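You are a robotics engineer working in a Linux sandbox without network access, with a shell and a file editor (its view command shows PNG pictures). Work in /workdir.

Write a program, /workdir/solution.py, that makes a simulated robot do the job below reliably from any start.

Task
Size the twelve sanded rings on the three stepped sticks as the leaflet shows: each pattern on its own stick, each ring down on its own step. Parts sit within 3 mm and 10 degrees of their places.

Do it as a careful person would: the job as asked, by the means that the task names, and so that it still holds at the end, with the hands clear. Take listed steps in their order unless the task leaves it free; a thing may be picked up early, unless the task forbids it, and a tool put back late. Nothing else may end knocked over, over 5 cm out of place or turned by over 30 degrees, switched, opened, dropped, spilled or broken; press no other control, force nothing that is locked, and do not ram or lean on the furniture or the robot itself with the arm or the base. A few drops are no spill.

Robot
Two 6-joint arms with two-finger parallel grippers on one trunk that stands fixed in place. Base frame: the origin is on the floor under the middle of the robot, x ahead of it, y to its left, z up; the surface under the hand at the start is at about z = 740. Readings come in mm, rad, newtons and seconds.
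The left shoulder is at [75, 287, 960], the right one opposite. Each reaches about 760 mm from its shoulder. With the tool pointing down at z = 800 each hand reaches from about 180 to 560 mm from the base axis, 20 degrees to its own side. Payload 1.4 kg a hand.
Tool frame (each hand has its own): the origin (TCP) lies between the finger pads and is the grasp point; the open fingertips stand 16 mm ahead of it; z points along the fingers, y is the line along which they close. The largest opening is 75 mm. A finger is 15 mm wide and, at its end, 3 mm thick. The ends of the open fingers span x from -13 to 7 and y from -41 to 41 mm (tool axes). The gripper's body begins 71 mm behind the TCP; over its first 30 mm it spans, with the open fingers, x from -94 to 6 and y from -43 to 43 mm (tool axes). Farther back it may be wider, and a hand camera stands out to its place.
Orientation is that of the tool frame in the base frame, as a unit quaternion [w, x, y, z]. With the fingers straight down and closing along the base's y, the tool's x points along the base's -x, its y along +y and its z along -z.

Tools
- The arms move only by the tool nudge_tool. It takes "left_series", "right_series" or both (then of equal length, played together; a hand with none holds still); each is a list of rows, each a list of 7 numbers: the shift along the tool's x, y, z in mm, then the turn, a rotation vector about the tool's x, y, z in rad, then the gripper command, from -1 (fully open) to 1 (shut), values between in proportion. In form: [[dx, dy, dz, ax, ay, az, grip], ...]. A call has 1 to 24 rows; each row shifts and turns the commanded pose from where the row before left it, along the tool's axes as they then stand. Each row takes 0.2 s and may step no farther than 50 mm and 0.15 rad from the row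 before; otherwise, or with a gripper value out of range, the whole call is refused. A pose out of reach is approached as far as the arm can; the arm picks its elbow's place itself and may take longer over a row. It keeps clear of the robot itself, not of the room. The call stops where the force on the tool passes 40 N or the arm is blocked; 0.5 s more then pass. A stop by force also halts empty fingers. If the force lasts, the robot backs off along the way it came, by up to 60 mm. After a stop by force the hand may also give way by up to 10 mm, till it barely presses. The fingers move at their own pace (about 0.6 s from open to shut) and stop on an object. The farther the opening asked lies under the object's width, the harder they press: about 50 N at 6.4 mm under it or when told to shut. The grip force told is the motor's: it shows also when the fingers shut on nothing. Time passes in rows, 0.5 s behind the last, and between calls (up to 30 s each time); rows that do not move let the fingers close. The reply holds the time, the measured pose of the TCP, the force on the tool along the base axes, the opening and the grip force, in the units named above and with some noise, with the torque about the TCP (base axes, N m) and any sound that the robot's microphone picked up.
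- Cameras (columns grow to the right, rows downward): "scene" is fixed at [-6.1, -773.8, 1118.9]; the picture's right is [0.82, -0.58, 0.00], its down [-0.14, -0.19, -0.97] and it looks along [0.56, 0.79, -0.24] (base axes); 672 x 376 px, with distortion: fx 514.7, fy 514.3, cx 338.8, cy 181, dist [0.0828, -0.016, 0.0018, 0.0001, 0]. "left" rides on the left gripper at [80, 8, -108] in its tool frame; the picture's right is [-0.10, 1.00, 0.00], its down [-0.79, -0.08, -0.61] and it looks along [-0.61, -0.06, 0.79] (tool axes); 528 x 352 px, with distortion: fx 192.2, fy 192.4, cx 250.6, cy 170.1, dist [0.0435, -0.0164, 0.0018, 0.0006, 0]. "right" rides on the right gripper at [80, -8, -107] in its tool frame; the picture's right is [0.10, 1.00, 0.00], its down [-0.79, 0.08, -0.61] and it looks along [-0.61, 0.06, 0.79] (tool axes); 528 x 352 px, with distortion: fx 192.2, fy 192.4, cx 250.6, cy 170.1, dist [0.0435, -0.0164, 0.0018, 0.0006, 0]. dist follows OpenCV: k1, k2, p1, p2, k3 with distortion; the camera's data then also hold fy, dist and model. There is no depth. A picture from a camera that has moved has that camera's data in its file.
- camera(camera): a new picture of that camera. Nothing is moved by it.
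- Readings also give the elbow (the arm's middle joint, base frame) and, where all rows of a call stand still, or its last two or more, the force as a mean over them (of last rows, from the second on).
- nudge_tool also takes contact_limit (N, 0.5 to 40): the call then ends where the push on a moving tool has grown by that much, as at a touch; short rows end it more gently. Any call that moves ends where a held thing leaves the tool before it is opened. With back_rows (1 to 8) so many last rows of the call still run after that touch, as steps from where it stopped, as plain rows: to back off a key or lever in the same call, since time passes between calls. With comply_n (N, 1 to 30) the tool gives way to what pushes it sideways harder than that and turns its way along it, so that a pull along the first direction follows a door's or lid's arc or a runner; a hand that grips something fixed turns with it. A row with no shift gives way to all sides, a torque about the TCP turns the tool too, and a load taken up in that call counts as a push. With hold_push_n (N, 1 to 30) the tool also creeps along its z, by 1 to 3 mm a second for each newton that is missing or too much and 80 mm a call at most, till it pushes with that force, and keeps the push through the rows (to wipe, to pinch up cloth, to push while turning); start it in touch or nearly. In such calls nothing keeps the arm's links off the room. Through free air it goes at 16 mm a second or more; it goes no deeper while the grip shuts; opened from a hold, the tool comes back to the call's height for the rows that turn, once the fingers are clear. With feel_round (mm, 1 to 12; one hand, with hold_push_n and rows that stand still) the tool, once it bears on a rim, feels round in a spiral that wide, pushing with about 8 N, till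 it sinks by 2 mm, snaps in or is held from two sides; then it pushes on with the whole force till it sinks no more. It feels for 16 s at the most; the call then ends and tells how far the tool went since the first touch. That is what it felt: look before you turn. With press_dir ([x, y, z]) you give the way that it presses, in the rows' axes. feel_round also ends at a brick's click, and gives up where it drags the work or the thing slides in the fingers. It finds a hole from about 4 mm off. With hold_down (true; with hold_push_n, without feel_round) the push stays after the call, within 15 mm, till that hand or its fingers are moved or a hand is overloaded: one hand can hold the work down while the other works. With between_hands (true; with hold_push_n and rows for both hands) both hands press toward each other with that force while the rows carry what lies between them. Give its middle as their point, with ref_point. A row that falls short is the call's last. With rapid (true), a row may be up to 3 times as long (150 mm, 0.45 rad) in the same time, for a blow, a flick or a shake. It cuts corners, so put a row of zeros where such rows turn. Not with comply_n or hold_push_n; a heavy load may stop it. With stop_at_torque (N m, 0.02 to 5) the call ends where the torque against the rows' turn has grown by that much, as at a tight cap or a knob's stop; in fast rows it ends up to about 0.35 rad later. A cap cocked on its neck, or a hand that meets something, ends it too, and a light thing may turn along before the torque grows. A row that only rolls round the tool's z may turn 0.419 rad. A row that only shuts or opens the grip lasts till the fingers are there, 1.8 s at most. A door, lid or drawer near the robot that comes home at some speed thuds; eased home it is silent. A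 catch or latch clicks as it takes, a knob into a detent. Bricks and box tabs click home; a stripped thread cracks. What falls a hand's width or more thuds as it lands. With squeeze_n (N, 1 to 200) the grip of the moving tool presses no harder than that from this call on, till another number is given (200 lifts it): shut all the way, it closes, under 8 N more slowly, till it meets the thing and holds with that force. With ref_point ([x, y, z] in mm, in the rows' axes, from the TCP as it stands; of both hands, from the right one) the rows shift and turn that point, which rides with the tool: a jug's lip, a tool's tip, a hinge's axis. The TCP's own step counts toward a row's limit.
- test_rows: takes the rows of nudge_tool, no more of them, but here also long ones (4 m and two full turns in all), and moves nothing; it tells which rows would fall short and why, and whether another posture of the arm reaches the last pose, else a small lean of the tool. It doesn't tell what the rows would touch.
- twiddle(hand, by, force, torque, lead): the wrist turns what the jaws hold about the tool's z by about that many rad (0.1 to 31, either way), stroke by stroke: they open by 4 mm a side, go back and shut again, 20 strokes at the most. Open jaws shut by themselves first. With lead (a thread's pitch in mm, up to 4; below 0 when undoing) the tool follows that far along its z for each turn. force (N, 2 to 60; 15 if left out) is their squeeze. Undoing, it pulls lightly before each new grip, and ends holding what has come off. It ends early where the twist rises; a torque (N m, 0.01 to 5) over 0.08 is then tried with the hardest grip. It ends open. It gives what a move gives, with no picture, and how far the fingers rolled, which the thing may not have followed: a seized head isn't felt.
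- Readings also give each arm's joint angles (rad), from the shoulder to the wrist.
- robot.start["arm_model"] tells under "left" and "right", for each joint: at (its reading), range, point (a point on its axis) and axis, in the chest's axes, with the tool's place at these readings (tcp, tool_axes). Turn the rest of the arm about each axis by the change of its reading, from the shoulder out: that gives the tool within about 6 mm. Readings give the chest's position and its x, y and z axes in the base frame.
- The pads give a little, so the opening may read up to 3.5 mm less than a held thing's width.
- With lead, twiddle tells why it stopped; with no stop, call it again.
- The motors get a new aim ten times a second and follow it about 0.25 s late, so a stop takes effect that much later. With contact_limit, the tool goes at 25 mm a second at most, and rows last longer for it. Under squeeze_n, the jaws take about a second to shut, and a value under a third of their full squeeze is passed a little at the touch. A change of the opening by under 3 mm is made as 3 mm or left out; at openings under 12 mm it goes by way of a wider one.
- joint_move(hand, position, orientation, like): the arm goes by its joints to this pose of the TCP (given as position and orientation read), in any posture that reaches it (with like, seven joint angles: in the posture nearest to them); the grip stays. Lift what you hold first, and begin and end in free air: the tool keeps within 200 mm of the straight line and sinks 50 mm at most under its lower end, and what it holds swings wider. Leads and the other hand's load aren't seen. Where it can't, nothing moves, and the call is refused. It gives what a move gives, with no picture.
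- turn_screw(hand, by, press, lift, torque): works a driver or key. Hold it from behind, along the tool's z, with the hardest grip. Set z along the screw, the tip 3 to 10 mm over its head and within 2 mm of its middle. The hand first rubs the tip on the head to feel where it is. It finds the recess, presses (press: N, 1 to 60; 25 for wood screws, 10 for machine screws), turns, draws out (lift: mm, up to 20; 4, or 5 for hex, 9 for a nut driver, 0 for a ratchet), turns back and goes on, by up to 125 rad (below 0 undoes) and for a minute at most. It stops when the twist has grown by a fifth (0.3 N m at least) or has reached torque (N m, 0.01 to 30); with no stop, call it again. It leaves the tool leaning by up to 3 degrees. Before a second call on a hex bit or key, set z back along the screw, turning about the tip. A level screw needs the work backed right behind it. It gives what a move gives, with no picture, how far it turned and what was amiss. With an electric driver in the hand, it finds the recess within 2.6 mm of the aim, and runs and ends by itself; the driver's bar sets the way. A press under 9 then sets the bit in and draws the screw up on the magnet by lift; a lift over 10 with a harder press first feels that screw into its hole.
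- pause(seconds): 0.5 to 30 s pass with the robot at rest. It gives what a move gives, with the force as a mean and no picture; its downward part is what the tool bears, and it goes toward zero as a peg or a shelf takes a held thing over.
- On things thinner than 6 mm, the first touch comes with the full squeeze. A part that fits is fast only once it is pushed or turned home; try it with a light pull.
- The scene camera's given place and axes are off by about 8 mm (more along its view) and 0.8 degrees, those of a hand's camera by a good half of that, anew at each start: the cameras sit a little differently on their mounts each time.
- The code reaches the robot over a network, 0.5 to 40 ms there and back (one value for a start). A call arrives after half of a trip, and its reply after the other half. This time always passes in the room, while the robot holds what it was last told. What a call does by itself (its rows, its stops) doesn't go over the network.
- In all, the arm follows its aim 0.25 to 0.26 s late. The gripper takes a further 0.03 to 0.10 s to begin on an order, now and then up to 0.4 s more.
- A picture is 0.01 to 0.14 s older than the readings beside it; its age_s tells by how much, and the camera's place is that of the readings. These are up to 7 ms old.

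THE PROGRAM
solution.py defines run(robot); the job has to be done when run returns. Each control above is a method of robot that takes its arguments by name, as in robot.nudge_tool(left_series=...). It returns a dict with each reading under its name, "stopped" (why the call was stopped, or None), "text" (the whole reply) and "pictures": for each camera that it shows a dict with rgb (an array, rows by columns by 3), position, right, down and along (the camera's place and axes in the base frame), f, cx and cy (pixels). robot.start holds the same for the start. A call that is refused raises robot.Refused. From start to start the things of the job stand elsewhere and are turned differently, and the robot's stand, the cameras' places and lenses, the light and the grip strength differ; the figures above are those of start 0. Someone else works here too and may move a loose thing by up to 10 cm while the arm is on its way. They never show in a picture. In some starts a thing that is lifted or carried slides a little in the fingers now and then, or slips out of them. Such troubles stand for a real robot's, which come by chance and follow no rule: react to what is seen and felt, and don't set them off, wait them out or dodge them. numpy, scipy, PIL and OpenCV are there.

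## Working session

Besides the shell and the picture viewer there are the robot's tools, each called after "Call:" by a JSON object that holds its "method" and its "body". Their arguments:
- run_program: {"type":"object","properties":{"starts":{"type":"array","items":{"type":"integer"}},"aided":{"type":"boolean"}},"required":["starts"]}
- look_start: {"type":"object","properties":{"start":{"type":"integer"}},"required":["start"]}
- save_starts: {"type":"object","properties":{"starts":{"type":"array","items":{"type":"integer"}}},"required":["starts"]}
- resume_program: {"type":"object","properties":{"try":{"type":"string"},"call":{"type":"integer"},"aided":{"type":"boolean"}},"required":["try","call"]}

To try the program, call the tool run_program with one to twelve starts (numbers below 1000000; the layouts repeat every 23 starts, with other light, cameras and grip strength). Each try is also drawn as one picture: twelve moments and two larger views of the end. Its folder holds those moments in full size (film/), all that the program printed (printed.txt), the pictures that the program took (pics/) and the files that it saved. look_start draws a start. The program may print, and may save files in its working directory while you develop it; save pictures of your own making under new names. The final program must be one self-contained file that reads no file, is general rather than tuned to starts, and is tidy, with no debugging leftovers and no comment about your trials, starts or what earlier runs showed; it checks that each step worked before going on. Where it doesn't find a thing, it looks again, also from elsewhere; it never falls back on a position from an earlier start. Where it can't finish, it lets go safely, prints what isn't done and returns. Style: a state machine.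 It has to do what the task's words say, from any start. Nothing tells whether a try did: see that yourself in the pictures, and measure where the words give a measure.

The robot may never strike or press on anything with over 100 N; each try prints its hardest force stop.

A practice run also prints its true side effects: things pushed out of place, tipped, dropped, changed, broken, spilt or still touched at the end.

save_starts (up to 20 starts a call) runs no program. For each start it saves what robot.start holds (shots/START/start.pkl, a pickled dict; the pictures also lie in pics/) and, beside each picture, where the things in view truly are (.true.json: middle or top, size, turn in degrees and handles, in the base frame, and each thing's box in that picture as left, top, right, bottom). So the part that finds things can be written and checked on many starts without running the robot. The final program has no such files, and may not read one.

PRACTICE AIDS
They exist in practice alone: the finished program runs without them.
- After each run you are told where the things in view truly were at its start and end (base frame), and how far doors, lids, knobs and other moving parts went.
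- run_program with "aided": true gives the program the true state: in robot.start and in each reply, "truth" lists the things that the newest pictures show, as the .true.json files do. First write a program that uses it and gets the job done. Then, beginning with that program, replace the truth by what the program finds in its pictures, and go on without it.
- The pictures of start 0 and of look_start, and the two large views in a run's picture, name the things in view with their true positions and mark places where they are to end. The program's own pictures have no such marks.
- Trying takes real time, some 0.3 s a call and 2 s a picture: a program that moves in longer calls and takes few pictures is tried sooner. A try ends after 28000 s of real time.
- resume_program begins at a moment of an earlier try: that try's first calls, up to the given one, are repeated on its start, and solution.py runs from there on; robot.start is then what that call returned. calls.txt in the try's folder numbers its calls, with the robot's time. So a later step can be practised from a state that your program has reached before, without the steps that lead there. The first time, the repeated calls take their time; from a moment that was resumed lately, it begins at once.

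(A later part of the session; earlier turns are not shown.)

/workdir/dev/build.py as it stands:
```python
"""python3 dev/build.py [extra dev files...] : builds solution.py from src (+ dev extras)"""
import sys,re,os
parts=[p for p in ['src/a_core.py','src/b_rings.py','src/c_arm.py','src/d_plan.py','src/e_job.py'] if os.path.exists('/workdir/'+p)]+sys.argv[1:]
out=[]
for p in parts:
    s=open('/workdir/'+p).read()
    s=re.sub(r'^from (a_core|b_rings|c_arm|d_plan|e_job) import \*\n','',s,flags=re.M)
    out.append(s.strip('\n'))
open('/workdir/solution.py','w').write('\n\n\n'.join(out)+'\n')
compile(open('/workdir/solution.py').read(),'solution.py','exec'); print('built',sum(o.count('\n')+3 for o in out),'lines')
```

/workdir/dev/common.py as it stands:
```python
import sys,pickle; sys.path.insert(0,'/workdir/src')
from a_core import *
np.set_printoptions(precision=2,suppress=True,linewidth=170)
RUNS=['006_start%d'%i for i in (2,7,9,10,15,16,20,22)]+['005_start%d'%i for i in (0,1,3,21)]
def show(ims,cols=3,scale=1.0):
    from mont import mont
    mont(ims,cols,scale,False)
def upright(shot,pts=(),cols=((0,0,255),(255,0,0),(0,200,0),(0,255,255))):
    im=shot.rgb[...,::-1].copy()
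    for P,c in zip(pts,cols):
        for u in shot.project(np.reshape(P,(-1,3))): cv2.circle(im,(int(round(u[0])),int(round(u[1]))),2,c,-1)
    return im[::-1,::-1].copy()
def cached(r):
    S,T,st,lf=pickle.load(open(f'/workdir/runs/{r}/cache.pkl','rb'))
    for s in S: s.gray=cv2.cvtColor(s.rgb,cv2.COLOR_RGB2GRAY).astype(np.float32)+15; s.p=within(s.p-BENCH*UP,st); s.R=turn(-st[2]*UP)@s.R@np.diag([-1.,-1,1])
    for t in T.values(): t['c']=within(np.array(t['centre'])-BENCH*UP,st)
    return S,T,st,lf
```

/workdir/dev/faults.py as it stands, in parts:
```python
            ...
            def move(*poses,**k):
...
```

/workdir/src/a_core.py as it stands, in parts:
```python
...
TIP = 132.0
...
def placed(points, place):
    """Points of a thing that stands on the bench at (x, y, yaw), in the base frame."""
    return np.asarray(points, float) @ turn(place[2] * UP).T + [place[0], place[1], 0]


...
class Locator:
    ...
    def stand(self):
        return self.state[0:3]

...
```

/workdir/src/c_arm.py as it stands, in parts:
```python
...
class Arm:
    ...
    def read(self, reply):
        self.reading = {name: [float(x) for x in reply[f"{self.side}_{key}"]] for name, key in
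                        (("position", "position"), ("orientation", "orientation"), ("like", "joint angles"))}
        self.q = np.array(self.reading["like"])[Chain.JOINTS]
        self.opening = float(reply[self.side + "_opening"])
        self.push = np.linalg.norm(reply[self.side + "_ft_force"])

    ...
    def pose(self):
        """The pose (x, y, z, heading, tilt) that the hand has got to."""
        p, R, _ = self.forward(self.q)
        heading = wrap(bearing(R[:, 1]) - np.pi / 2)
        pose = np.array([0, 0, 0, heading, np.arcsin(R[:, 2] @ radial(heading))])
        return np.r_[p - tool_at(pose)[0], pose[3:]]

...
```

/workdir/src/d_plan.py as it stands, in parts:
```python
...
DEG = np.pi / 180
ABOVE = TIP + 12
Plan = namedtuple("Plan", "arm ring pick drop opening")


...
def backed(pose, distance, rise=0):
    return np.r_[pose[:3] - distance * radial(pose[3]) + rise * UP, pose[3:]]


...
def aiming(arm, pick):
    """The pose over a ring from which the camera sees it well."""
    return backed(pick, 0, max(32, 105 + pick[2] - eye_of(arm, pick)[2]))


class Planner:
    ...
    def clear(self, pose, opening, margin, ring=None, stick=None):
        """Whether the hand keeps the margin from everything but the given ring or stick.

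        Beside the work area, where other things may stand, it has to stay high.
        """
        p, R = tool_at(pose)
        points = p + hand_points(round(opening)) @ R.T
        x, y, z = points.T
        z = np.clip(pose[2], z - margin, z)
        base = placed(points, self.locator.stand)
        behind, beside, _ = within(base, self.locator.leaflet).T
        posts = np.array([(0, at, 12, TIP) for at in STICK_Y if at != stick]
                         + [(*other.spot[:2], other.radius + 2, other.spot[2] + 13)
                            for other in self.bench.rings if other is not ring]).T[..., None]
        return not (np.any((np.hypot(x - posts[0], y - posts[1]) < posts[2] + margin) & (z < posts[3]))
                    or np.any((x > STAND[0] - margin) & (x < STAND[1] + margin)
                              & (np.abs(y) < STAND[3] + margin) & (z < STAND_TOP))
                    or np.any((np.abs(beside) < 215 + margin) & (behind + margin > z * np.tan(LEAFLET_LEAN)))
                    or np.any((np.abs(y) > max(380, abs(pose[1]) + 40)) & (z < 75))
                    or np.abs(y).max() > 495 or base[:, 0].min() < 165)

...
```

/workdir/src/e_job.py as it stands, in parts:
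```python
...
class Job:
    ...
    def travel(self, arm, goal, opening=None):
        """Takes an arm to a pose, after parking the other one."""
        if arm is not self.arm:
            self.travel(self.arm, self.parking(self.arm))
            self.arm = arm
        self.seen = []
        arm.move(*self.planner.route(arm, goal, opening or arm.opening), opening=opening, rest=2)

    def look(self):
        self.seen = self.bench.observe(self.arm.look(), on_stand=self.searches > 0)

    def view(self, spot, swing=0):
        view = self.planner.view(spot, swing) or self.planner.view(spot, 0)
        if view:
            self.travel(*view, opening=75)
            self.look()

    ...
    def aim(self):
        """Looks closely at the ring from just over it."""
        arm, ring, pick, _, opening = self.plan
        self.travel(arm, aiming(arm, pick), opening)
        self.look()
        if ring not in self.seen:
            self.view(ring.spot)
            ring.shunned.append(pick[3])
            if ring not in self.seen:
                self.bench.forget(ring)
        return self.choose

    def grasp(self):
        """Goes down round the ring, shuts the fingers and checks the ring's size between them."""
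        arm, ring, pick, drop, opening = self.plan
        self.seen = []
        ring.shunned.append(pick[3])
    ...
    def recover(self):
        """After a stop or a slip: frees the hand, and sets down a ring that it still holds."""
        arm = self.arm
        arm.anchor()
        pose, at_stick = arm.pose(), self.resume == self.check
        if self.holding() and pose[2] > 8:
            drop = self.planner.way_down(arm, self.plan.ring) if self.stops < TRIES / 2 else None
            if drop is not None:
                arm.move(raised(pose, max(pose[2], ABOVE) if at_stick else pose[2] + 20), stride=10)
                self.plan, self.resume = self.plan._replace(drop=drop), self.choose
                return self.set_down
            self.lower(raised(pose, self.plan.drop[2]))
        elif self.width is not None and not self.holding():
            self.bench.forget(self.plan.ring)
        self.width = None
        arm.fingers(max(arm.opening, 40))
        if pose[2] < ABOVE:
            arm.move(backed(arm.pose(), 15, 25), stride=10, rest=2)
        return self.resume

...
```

```bash
cd /workdir; cat dev/p1.py | cut -c1-220; python3 dev/p1.py 2>&1 | tail -4 | cut -c1-250; python3 - <<'E'
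p='src/d_plan.py'; s=open(p).read()
s=s.replace("base[:, 0].min() < 165)","base[:, 0].min() < BODY)")
s=s.replace("ABOVE = TIP + 12\n","ABOVE = TIP + 12\nBODY = 185\n")
s=s.replace("Beside the work area, where other things may stand, it has to stay high.","It has to stay ahead of the robot's body, and high beside the work area, where other things may stand.")
open(p,'w').write(s)
p='src/e_job.py'; s=open(p).read()
s=s.replace('''        self.travel(arm, aiming(arm, pick), opening)
        self.look()
        if ring not in self.seen:
            self.view(ring.spot)
            ring.shunned.append(pick[3])
            if ring not in self.seen:
''','''        ring.shunned.append(pick[3])
        self.travel(arm, aiming(arm, pick), opening)
        self.look()
        if ring in self.seen:
            ring.shunned.pop()
        else:
            self.view(ring.spot)
            if ring not in self.seen:
''')
s=s.replace('''            arm.move(backed(arm.pose(), 15, 25), stride=10, rest=2)
''','''            near_body = placed(pose[:3], self.locator.stand)[0] < 2 * BODY
            arm.move(backed(arm.pose(), -15 if near_body else 15, 25), stride=10, rest=2)
''')
open(p,'w').write(s)
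E
python3 dev/p1.py 2>&1 | tail -4 | cut -c1-250
```

```text
"""offline planner check on the 23 layouts with true ring places"""
from common import *
from d_plan import *
import json,glob,time
PN=('turquoise ring','beaded band','plain band')
class FR:
    def __init__(s,start): s.start=start
class R0(Ring):
    def __init__(s,t,st,k):
        s.spot=(np.array(t['centre'])-st)*[1,1,0]; s.radius=DIAMETERS[k]/2; s.shunned=[]; s.stone=wrap(np.radians(t['yaw']-90)) if 'turq' in t['name'] else None
STANDS=pickle.load(open('/workdir/dev/stands.pkl','rb'))
def layout(n):
    T={}
    for f in glob.glob(f'/workdir/shots/{n}/pics/*.true.json'):
        d=json.load(open(f))
        for t in (d if isinstance(d,list) else d.get('things',d)): T[t['name']]=t
    return T
for n in map(int,sys.argv[1:]) if sys.argv[1:] else range(23):
    T=layout(n); fr=FR(pickle.load(open(f'/workdir/shots/{n}/start.pkl','rb'))); lo=Locator(); st=np.r_[STANDS[n],740.]
    lo.state[:6]=st[0],st[1],0,st[0]+55,st[1],0; B=Bench(); arms=[Arm(fr,h,lo) for h in ('right','left')]; P=Planner(lo,B,arms)
    R={(p,k):R0(T[SIZES[k]+' '+PN[p]],st,k) for k in range(4) for p in range(3) if SIZES[k]+' '+PN[p] in T}; B.rings=list(R.values()); t0=time.time(); out=[]
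    nv=sum(P.view(np.array([x,y,0.]),0) is None for x,y in [*product((-290,-180,-70),(-260,-80,80,260)),(30,-250),(30,250)])
    for slot,r in R.items():
        s=''
        for i in range(4):
            pl=P.plan(r,slot,lambda a,p:0)
            if pl is None: s+='NONE'; break
            s+='%s%.0f%s'%(pl.arm.side[0],pl.pick[4]/DEG,'!' if pl.opening<DIAMETERS[slot[1]]+12 else '')
            if pl.drop[2]>0: s+='/%.0f'%(pl.drop[4]/DEG) if abs(pl.drop[4]-pl.pick[4])>.01 else ''; break
            s+='>'; r.spot=pl.drop[:3]; r.stone=None if r.stone is None else wrap(r.stone+pl.drop[3]-pl.pick[3])
        B.rings.remove(r); out.append(s)
    print(n,st[:2].astype(int),nv,'%.0fs'%(time.time()-t0),' '.join(out))
19 [625 -10] 0 2s r40 r45 l45 r45 r45 l45 r30>r40 l45 l45 l30>r40 r45 l45
20 [625 -60] 0 2s r30>r40 l45/50 l45 r40 r45 l45 r40 r45 l45 l30>r40 r45 l45
21 [675  90] 0 3s r40>l50/55 l45 l45 l30>r50/55 l45 l45 l30>r50/55 l45 r50>l45 l50/55 l45 l45
22 [675  40] 0 2s r45/50 l45/50 l45 r45/50 l45/50 r30>l45 r45/50 l45/50 l45 l30>r45/50 r30>l45/50 l45
19 [625 -10] 0 3s r40 r45 l45 r45 r45 l45 r30>r40 l45 l45 l30>r40 r45 l45
20 [625 -60] 0 2s r30>r40 l45/50 l45 r40 r45 l45 r40 r45 l45 l30>r40 r45 l45
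21 [675  90] 0 3s r40>l50/55 l45 l45 l20>r50/55 l45 l45 l30>r50/55 l45 r50>l45 l50/55 l45 l45
22 [675  40] 0 2s r45/50 l45/50 l45 r45/50 l45/50 r30>l45 r45/50 l45/50 l45 l30>r45/50 r30>l45/50 l45
```

```bash
cd /workdir; ls; ls dev runs | head -100; python3 dev/p1.py | grep -c NONE; python3 dev/p1.py | tail -5
```

```text
dev
pics
runs
shots
solution.py
src
start0
v
dev:
acc.pkl
an1.py
ba.py
build.py
c1.py
c2.py
cache.py
common.py
d1.py
d2.py
d3.py
d4.py
d5.py
det.pkl
dims.json
e1.py
e2.py
e3.py
exlib.py
f1.py
f2.py
f3.py
f4.py
faults.py
feat.pkl
fing.pkl
fingfit.pkl
fix.py
geo.py
k1.py
k2.py
k3.py
k4.py
k5.py
k6.py
kin.pkl
kin.py
loc.py
m1.py
m2.py
m3.py
m4.py
mont.py
p0.py
p1.py
p2.py
r1.py
replay.py
replay2.py
rp.py
s1.py
spy.py
stands.pkl
t1.py
t2.py
t3.py
t4.py
t5.py
t6.py
t7.py
t8.py
t9.py
trace.py
v1.py
v10.py
v2.py
v3.py
v4.py
v5.py
v6.py
v7.py
v8.py
v9.py
vis0.py
x1.py
x2.py
x3.py
x4.py

runs:
003_start3
004_start0
005_start0
005_start1
005_start21
005_start3
006_start10
006_start15
006_start16
006_start2
006_start20
006_start22
006_start7
006_start9
007_start0
007_start2
008_start0
008_start2
1
18 [625 -10] 0 2s r20>r40 r45 l45 r30>r40 r45 l45 r40 r45 l45 r45 l45 l45
19 [625 -10] 0 2s r40 r45 l45 r45 r45 l45 r30>r40 l45 l45 l30>r40 r45 l45
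20 [625 -60] 0 2s r30>r40 l45/50 l45 r40 r45 l45 r40 r45 l45 l30>r40 r45 l45
21 [675  90] 0 3s r40>l50/55 l45 l45 l20>r50/55 l45 l45 l30>r50/55 l45 r50>l45 l50/55 l45 l45
22 [675  40] 0 2s r45/50 l45/50 l45 r45/50 l45/50 r30>l45 r45/50 l45/50 l45 l30>r45/50 r30>l45/50 l45
```

```bash
cd /workdir; python3 dev/build.py; wc solution.py; sed -n 1,420p solution.py
```

```text
built 1315 lines
 1313  8046 64851 solution.py
"""Sorts twelve rings by pattern and size onto three stepped sticks, largest first.

The hand cameras find the rings, and the outlines of the stand and the leaflet in each picture
correct the arms' readings. The fingers gauge each ring when they take it and again on its step.
The state machine is the class Job.
"""
from collections import namedtuple
from contextlib import suppress
from functools import cache
from itertools import product

import cv2
import numpy as np
from scipy.linalg import block_diag
from scipy.optimize import linear_sum_assignment
from scipy.spatial.transform import Rotation

# Lengths are in mm and angles in rad. Heights count from the bench top; the stand's frame has
# its origin under the middle stick, x away from the robot and y to the left.
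BENCH = 740.0
UP = np.array([0.0, 0.0, 1.0])
STAND = (-53, 37, -135, 135)
STAND_TOP = 26.0
PATTERNS = ("stone", "beaded", "plain")
STICK_Y = (-85.0, 0.0, 85.0)
HEIGHTS = (10.9, 12.4, 9.5)
SIZES = ("largest", "large", "medium", "small")
SEATS = (34.0, 51.0, 68.0, 85.0)
DIAMETERS = (25.0, 23.0, 21.0, 19.0)
STEP = 17.0
TIP = 132.0
WALL = 1.2
LEAFLET_LEAN = 0.523

# Outline of a finger as its camera sees it: tool x, distance outside the pad, tool z.
FINGER = np.array([[-50.4, 2.4, -34.9], [-16.7, 0.1, 2.1], [-4.8, 0.3, 16.4], [5.4, 0.25, 16.0],
                   [6.2, 2.6, 16.0], [6.4, 7.4, -11.7], [6.6, 23.1, -49.4]])


# ------------------------------------------------------------------------------------ geometry

def unit(v):
    return np.asarray(v, float) / np.linalg.norm(v)


def wrap(angle):
    return (angle + np.pi) % (2 * np.pi) - np.pi


def turn(vector):
    return cv2.Rodrigues(np.asarray(vector, float))[0]


def turn_of(R):
    return Rotation.from_matrix(R).as_rotvec()


def radial(angle):
    return np.stack([np.cos(angle), np.sin(angle), 0 * angle], -1)


def bearing(v):
    return np.arctan2(v[..., 1], v[..., 0])


def tool_at(pose):
    """The tool's place and axes for a pose (x, y, z, heading, tilt).

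    The fingers lean forward by the tilt and close level, round a ring that stands at (x, y, z).
    """
    heading, tilt = pose[3:]
    ahead = 16 * np.sin(tilt) - min(0.5 + 9 * tilt, 6.2) * np.cos(tilt)
    below = 16 * np.cos(tilt) + 6.2 * np.sin(tilt) + 1.5
    return (pose[:3] + below * UP - ahead * radial(heading),
            turn(heading * UP) @ turn([0, -tilt, 0]) @ np.diag([-1.0, 1.0, -1.0]))


def raised(pose, z):
    return np.r_[pose[:2], z, pose[3:]]


def between(start, end, stride):
    """Poses from start to end that lie at most stride mm apart."""
    length = max(np.linalg.norm((end - start)[:3]), 300 * np.linalg.norm((end - start)[3:]))
    return np.linspace(start, end, int(length / stride) + 2)


def placed(points, place):
    """Points of a thing that stands on the bench at (x, y, yaw), in the base frame."""
    return np.asarray(points, float) @ turn(place[2] * UP).T + [place[0], place[1], 0]


def within(points, place):
    """The reverse of placed."""
    return (np.asarray(points, float) - [place[0], place[1], 0]) @ turn(place[2] * UP)


class Chain:
    """The six moving joints of an arm."""

    JOINTS = [0, 1, 3, 4, 5, 6]

    def __init__(self, start, side):
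        model, chest = start["arm_model"][side], np.array(start["chest axes"])
        self.zero, self.limits, points, axes = (
            np.array(model[key], float)[self.JOINTS] for key in ("at", "range", "point", "axis"))
        origin = start["chest position"] - BENCH * UP
        self.points = points @ chest + origin
        self.axes = np.array([unit(axis @ chest) for axis in axes])
        self.tcp = np.array(model["tcp"]) @ chest + origin
        self.R = Rotation.from_matrix((np.array(model["tool_axes"]) @ chest).T).as_matrix()

    def forward(self, q):
        """The tool's place and axes, and how each joint shifts and turns it."""
        R, shift, points, axes = np.eye(3), np.zeros(3), [], []
        for point, axis, angle in zip(self.points, self.axes, q - self.zero):
            points.append(R @ point + shift)
            axes.append(R @ axis)
            R = R @ turn(axis * angle)
            shift = points[-1] - R @ point
        p = R @ self.tcp + shift
        return p, R @ self.R, np.hstack([np.cross(axes, p - np.array(points)), axes]).T


# ------------------------------------------------------------------------------------ pictures

def sample(image, uv, how=cv2.INTER_LINEAR):
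    """The image's values at an array of (column, row) pairs."""
    count = uv.size // 2
    grid = np.zeros((count // 1024 + 1, 1024, 2), np.float32)
    grid.reshape(-1, 2)[:count] = uv.reshape(-1, 2)
    values = cv2.remap(image, grid, None, how)
    return values.reshape((-1,) + image.shape[2:])[:count].reshape(uv.shape[:-1] + image.shape[2:])


class Shot:
    """A hand camera's picture, undistorted and doubled in size, with the camera's pose p, R."""

    def __init__(self, picture):
        rows, columns = picture["rgb"].shape[:2]
        lens = np.array([[picture["f"], 0, picture["cx"]], [0, picture["fy"], picture["cy"]], [0, 0, 1]])
        self.f, self.middle = 2 * picture["f"], 2 * lens[:2, 2]
        ideal = np.array([[self.f, 0, self.middle[0]], [0, self.f, self.middle[1]], [0, 0, 1]])
        u, v = cv2.initUndistortRectifyMap(lens, np.array(picture["dist"], float), None, ideal,
                                           (2 * columns, 2 * rows), cv2.CV_32FC1)
        self.rgb = cv2.remap(picture["rgb"], u, v, cv2.INTER_CUBIC, borderMode=cv2.BORDER_REPLICATE)
        self.gray = cv2.cvtColor(self.rgb, cv2.COLOR_RGB2GRAY).astype(np.float32) + 15
        self.clear = ((u > 1) & (u < columns - 2) & (v > 1) & (v < rows - 2)).astype(np.uint8)
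        self.p = picture["position"] - BENCH * UP
        axes = np.array([picture["right"], picture["down"], picture["along"]]).T
        self.R = Rotation.from_matrix(axes).as_matrix()

    def project(self, points):
        seen = (points - self.p) @ self.R
        return np.where(seen[..., 2:] > 5, self.f * seen[..., :2] / np.maximum(seen[..., 2:], 5) + self.middle, -1e4)

    def shows(self, uv):
        return sample(self.clear, uv, cv2.INTER_NEAREST) > 0

    def tints(self, points):
        """How much greener and how much bluer than red these points look."""
        colours = np.log(sample(self.rgb, self.project(points)) + 15.0)
        return colours[:, 1:] - colours[:, :1]

    def slope(self, points, across):
        """Pixels that each point moves along its picture direction, per mm along the base axes."""
        seen = (points - self.p) @ self.R
        depth = np.maximum(seen[:, 2:], 5)
        return self.f / depth * np.hstack([across, -(across * seen[:, :2]).sum(1, keepdims=True) / depth]) @ self.R.T

    def normals(self, points, along, bright):
        """Where edge points appear, and the picture direction across each toward its bright side."""
        uv = self.project(points)
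        across = (self.project(points + 0.2 * along) - uv)[:, ::-1] * [1, -1]
        across *= np.sign(((self.project(points + 0.2 * bright) - uv) * across).sum(1, keepdims=True))
        return uv, across / (np.linalg.norm(across, axis=1, keepdims=True) + 1e-9)

    def edges(self, points, along, bright, reach):
        """Which edge points are found within reach pixels, their normals and how far off they are."""
        uv, across = self.normals(points, along, bright)
        steps = np.arange(-reach - 3, reach + 4.0)
        probes = (uv[:, None, None] + steps[:, None, None] * across[:, None, None]
                  + np.array([[-2], [0], [2]]) * (across[:, ::-1] * [1, -1])[:, None, None])
        level, clear = sample(self.gray, probes).mean(2), self.shows(probes).all(2)
        rise = (level[:, 4:] + level[:, 3:-1] - level[:, 1:-3] - level[:, :-4]) / 2
        before, at, after = rise[:, :-2], rise[:, 1:-1], rise[:, 2:]
        contrast = at / (level[:, 3:-3] + 1)
        peak = (at > before) & (at >= after) & (contrast > 0.12) & clear[:, 6:] & clear[:, :-6]
        merit = peak * np.tanh(contrast / 0.5) * np.exp(-0.5 * (steps[3:-3] / reach) ** 2)
        found = np.flatnonzero(peak.any(1) & clear[:, reach + 3])
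        best = found, merit[found].argmax(1)
        fraction = 0.5 * (before[best] - after[best]) / (before[best] - 2 * at[best] + after[best])
        return found, across[found], best[1] - reach + fraction

    def hide(self, points):
        """Masks the convex hull of these points."""
        hull = cv2.convexHull(self.project(points).round().astype(np.int32))
        cv2.fillConvexPoly(self.clear, hull, 0)
        cv2.polylines(self.clear, [hull], True, 0, 6)


# ---------------------------------------------------------------------------------- localising

def outline(corners, counts, trim, face=UP, inside=1):
    """Points on a polygon's sides as (place, direction, bright side); inside is -1 if it is dark."""
    corners, marks = np.array(corners, float), []
    for a, b, count in zip(corners, np.roll(corners, -1, 0), counts):
        along, length = unit(b - a), np.linalg.norm(b - a)
        bright = np.cross(face, along)
        bright *= inside * np.sign(bright @ (corners.mean(0) - a))
        spots = np.linspace(trim, length - trim, count) if count > 1 else [length / 2]
        marks += [(a + spot * along, along, bright) for spot in spots]
    return np.array(marks)


def rectangle(x0, x1, y0, y1, z=0.0):
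    return np.array([[x0, y0, z], [x1, y0, z], [x1, y1, z], [x0, y1, z]], float)


def stand_marks():
    """The edges of the paper strip and of the three labels."""
    labels = [outline(rectangle(-48.6, -31.4, y - 32.3, y + 32.3, STAND_TOP), (3, 7, 3, 7), 4)
              for y in STICK_Y]
    return np.vstack([outline(rectangle(-207.9, -72.4, -230.2, 230.2, 0.4), (8, 24, 8, 24), 28)] + labels)


def leaflet_marks():
    """The edges of the leaflet and of the stands that are printed on it."""
    sheet = np.array([[0, -1, 0], [np.sin(LEAFLET_LEAN), 0, np.cos(LEAFLET_LEAN)]])
    face = np.cross(*sheet)
    large = np.array([[-78.6, 80.4], [42.9, 62.4], [44.2, 51.3], [28.7, 33.9], [-93.2, 51.9], [-94.5, 62.6]])
    small = np.array([[-86.5, 198.7], [-5.0, 186.6], [-5.1, 179.2], [-14.1, 167.3], [-95.7, 179.4], [-96.3, 186.5]])
    panels = ([-100.9, 12.5], [0, 0], [100.9, 0], [201.8, 0], [-100.9, -132.3])
    return np.vstack([outline(rectangle(-210.5, 210.5, 3.2, 306.4)[:, :2] @ sheet, (12,) * 4, 8, face),
                      outline(rectangle(57.5, 194.7, 46.5, 92.6)[:, :2] @ sheet, (8, 4) * 2, 5, face, -1),
                      outline(large @ sheet, (8, 1, 2) * 2, 4, face, -1)]
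                     + [outline((small + at) @ sheet, (4, 1, 1) * 2, 4, face, -1) for at in panels])


class Locator:
    """Kalman filter for the places of the stand and the leaflet and for the errors of each arm.

    An arm's errors are an offset, a gain and a play at each joint, a shift and a turn of its
    base, and a shift and a turn of its tool.
    """

    ERRORS = np.r_[np.array([8, 6, 4, 45, 28, 38, 1, 3, 3, 4, 9, 3, 2.5, 1, 0.5, 0.5, 1.5, 1]) / 1000,
                   4, 5, 3, 0.004, 0.013, 0.002, 1.5, 1.5, 1.5, 0.007, 0.007, 0.004]
    POSTURE = np.array([0.4, 0.5, 1.6, 0.4, 1.57, 0.0])
    SIDES = {"left": slice(6, 36), "right": slice(36, 66)}

    def __init__(self):
        self.marks = [stand_marks(), leaflet_marks()]
        self.random = np.random.default_rng(0)
        self.forget()

    def forget(self):
        """Starts afresh, with the stand's frame in the middle of the area to be searched."""
        self.known = []
        self.state = np.r_[650.0, np.zeros(65)]
        self.spread = np.diag(np.r_[25, 25, 0.08, 10, 10, 0.05, self.ERRORS, self.ERRORS] ** 2)

    @property
    def stand(self):
        return self.state[0:3]

    @property
    def leaflet(self):
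        return self.state[3:6]

    def true_joints(self, arm, q, slack):
        offset, gain, play = self.state[self.SIDES[arm.side]][:18].reshape(3, 6)
        return q + offset + gain * (q - self.POSTURE) + play * slack

    def tool(self, arm, q, slack):
        """Where the tool truly is at these joint readings, as Chain.forward tells it."""
        errors = self.state[self.SIDES[arm.side]]
        p, R, motion = arm.chain.forward(self.true_joints(arm, q, slack))
        lean, base = turn(errors[21:24]), arm.chain.points[0]
        p = base + lean @ (p + R @ errors[24:27] - base) + errors[18:21] - arm.home_motion @ errors[:6]
        return p, lean @ R @ turn(errors[27:]), motion

    def expect(self, arm, shot, doubt):
        """Sets the shot's pose from the readings.

        Returns how that pose and the two places depend on the state, and their covariance.
        """
        p, R, motion = self.tool(arm, arm.q, arm.slack)
        shot.p, shot.R = p + R @ arm.mount[0], R @ arm.mount[1]

        def lever(v):
            return np.block([[np.eye(3), np.cross(np.eye(3), v).T], [np.zeros((3, 3)), np.eye(3)]])

        to_camera, link = lever(shot.p - p), np.zeros((12, 66))
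        link[6:, :6] = np.eye(6)
        link[:6, self.SIDES[arm.side]] = to_camera @ np.hstack([
            motion - np.vstack([arm.home_motion, np.zeros((3, 6))]), motion * (arm.q - self.POSTURE),
            motion * arm.slack, lever(p - arm.chain.points[0]), block_diag(R, R)])
        jitter = doubt * np.hstack([to_camera @ motion * 0.0012, np.diag([0.3] * 3 + [0.001] * 3)])
        return link, link @ self.spread @ link.T + block_diag(jitter @ jitter.T, np.zeros((6, 6)))

    def search(self, thing, shots, middle, span, step):
        """Tries a grid of places in the stand's frame for a thing and keeps the best."""
        shifts = np.stack(np.meshgrid(*[np.arange(-s, s + 1, step) for s in span], [0]), -1).reshape(-1, 1, 3)
        images = [cv2.GaussianBlur(np.log(shot.gray), (0, 0), 2.5) for shot in shots]
        best = (-1, None)
        for yaw in np.arange(-0.28, 0.3, 0.04):
            points, _, bright = self.marks[thing].transpose(1, 0, 2)
            sides = [placed(points + side * step * bright, (*middle, yaw)) + shifts for side in (1, -1)]
            merit = np.mean([self.contrast(shot, image, *map(shot.project, sides)).mean(1)
                             for shot, image in zip(shots, images)], 0)
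            if merit.max() > best[0]:
                spot = placed(np.r_[middle, 0] + shifts[merit.argmax(), 0], self.stand)
                best = merit.max(), np.r_[spot[:2], self.stand[2] + yaw]
        self.state[3 * thing:3 * thing + 3] = best[1]
        self.known.append(thing)

    @staticmethod
    def contrast(shot, image, bright, dark):
        return np.tanh((sample(image, bright) - sample(image, dark)) / 0.6) * (shot.shows(bright) & shot.shows(dark))

    def locate(self, arm, shot):
        """Fits the shot's pose to the known outlines and learns from it; False if they don't fit."""
        for things, doubt in ((self.known, 1), (self.known, 3), ([0], 1), (self.known, 8)) if self.known else ():
            link, prior = self.expect(arm, shot, doubt)
            change, posterior, matched, visible = self.fit(shot, things, prior)
            if matched >= max(20, 0.45 * visible) and change @ np.linalg.solve(prior, change) < 40:
                gain = self.spread @ link.T @ np.linalg.inv(prior)
                self.state += gain @ change
                self.spread -= gain @ (prior - posterior) @ gain.T
                self.spread = (self.spread + self.spread.T) / 2
                return True
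        self.expect(arm, shot, 1)
        return False

    def fit(self, shot, things, prior):
        """The change of the pose and the places that best explains the picture's edges."""
        p, R, stiffness = shot.p, shot.R, np.linalg.inv(prior)

        def model(change):
            shot.p, shot.R = p + change[:3], turn(change[3:6]) @ R
            parts = []
            for thing in things:
                place = (self.state[:6] + change[6:])[3 * thing:3 * thing + 3]
                marks = self.marks[thing] @ turn(place[2] * UP).T
                moves = np.zeros((len(marks), 3, 12))
                moves[:, :2, 6 + 3 * thing:8 + 3 * thing] = np.eye(2)
                moves[:, :, 8 + 3 * thing] = np.cross(UP, marks[:, 0])
                points = marks[:, 0] + [place[0], place[1], 0]
                moves[:, :, :3] = -np.eye(3)
                moves[:, :, 3:6] = np.cross((points - shot.p)[:, None], np.eye(3)).transpose(0, 2, 1)
                parts.append((points, marks[:, 1], marks[:, 2], moves))
            return [np.concatenate(column) for column in zip(*parts)]

        def flow(points, moves, across):
            return np.einsum("ki,kij->kj", shot.slope(points, across), moves)

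        # While the outlines may be many pixels off, narrow them down by drawing guesses.
        change, cloud = np.zeros(12), 2 * prior
        for _ in range(14):
            points, along, bright, moves = model(change)
            uv, across = shot.normals(points, along, bright)
            near = (np.abs(uv - shot.middle) < 1.3 * shot.middle).all(1)
            points, moves, uv, across = points[near], moves[near], uv[near], across[near]
            drift = flow(points, moves, across)
            blur = np.sqrt(np.percentile((drift @ cloud * drift).sum(1), 80)) if near.any() else 0
            if blur < 3:
                break
            gap = np.clip(0.6 * blur, 3, 12)
            guesses = self.random.multivariate_normal(np.zeros(12), cloud, 600, method="cholesky")
            moved = uv + np.stack([guesses @ flow(points, moves, 0 * uv + axis).T for axis in np.eye(2)], -1)
            image = cv2.GaussianBlur(np.log(shot.gray), (0, 0), gap / 2)
            merit = self.contrast(shot, image, moved + gap * across, moved - gap * across).sum(1)
            merit -= 0.5 * ((change + guesses) @ stiffness * (change + guesses)).sum(1)
            elite = guesses[np.argsort(-merit)[:40]]
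            change, cloud = change + elite.mean(0), 0.8 * np.cov(elite.T) + 0.2 * cloud

        for reach in (9, 6, 4, 4):
            points, along, bright, moves = model(change)
            found, across, off = shot.edges(points, along, bright, reach)
            drift, step = flow(points[found], moves[found], across), np.zeros(12)
            for scale in (reach, reach / 2, reach / 3):
                weighted = drift.T / (1 + ((off - drift @ step) / scale) ** 2) ** 2
                information = stiffness + weighted @ drift
                step = np.linalg.solve(information, weighted @ off - stiffness @ change)
            change = change + step
        visible = shot.shows(shot.project(model(change)[0])).sum()
        return change, np.linalg.inv(information), (np.abs(off - drift @ step) < 1.2).sum(), visible


# --------------------------------------------------------------------------------------- rings

RIM = 11.0
AROUND = np.arange(72) * np.pi / 36
AREA = (-430, 160, -460, 460)


def covered(shot, points):
    """Whether the stand or a stick is between the camera and each point."""
    boxes = [((STAND[0], STAND[2], 0), (STAND[1], STAND[3], STAND_TOP))]
    boxes += [((-11, y - 11, 0), (11, y + 11, TIP)) for y in STICK_Y]
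    parts = (np.array(boxes)[:, :, None] - shot.p) / (points - shot.p + 1e-9)
    enter, leave = parts.min(1).max(-1), parts.max(1).min(-1)
    return ((enter < leave) & (enter < 1) & (leave > 0)).any(0)


def ridge(inner, outer):
    """How much a point looks like a rim, given how much brighter it is than both its sides."""
    return np.tanh((0.8 * np.minimum(inner, 1.5 * outer) + 0.2 * inner) / 0.1)


def likely_rims(shot, image, height, area):
    """Rough middles and radii of bright level circles at this height."""
    xs, ys = (np.arange(max(low, at - 320), min(high, at + 320))
              for at, low, high in zip(shot.p, area[::2], area[1::2]))
    if min(len(xs), len(ys)) < 30:
        return []
    grid = np.stack(np.meshgrid(xs, ys, [height], indexing="ij"), -1)[:, :, 0]
    uv = shot.project(grid).astype(np.float32)
    seen = shot.shows(uv) & (np.linalg.norm(grid - shot.p, axis=-1) < 380)
```

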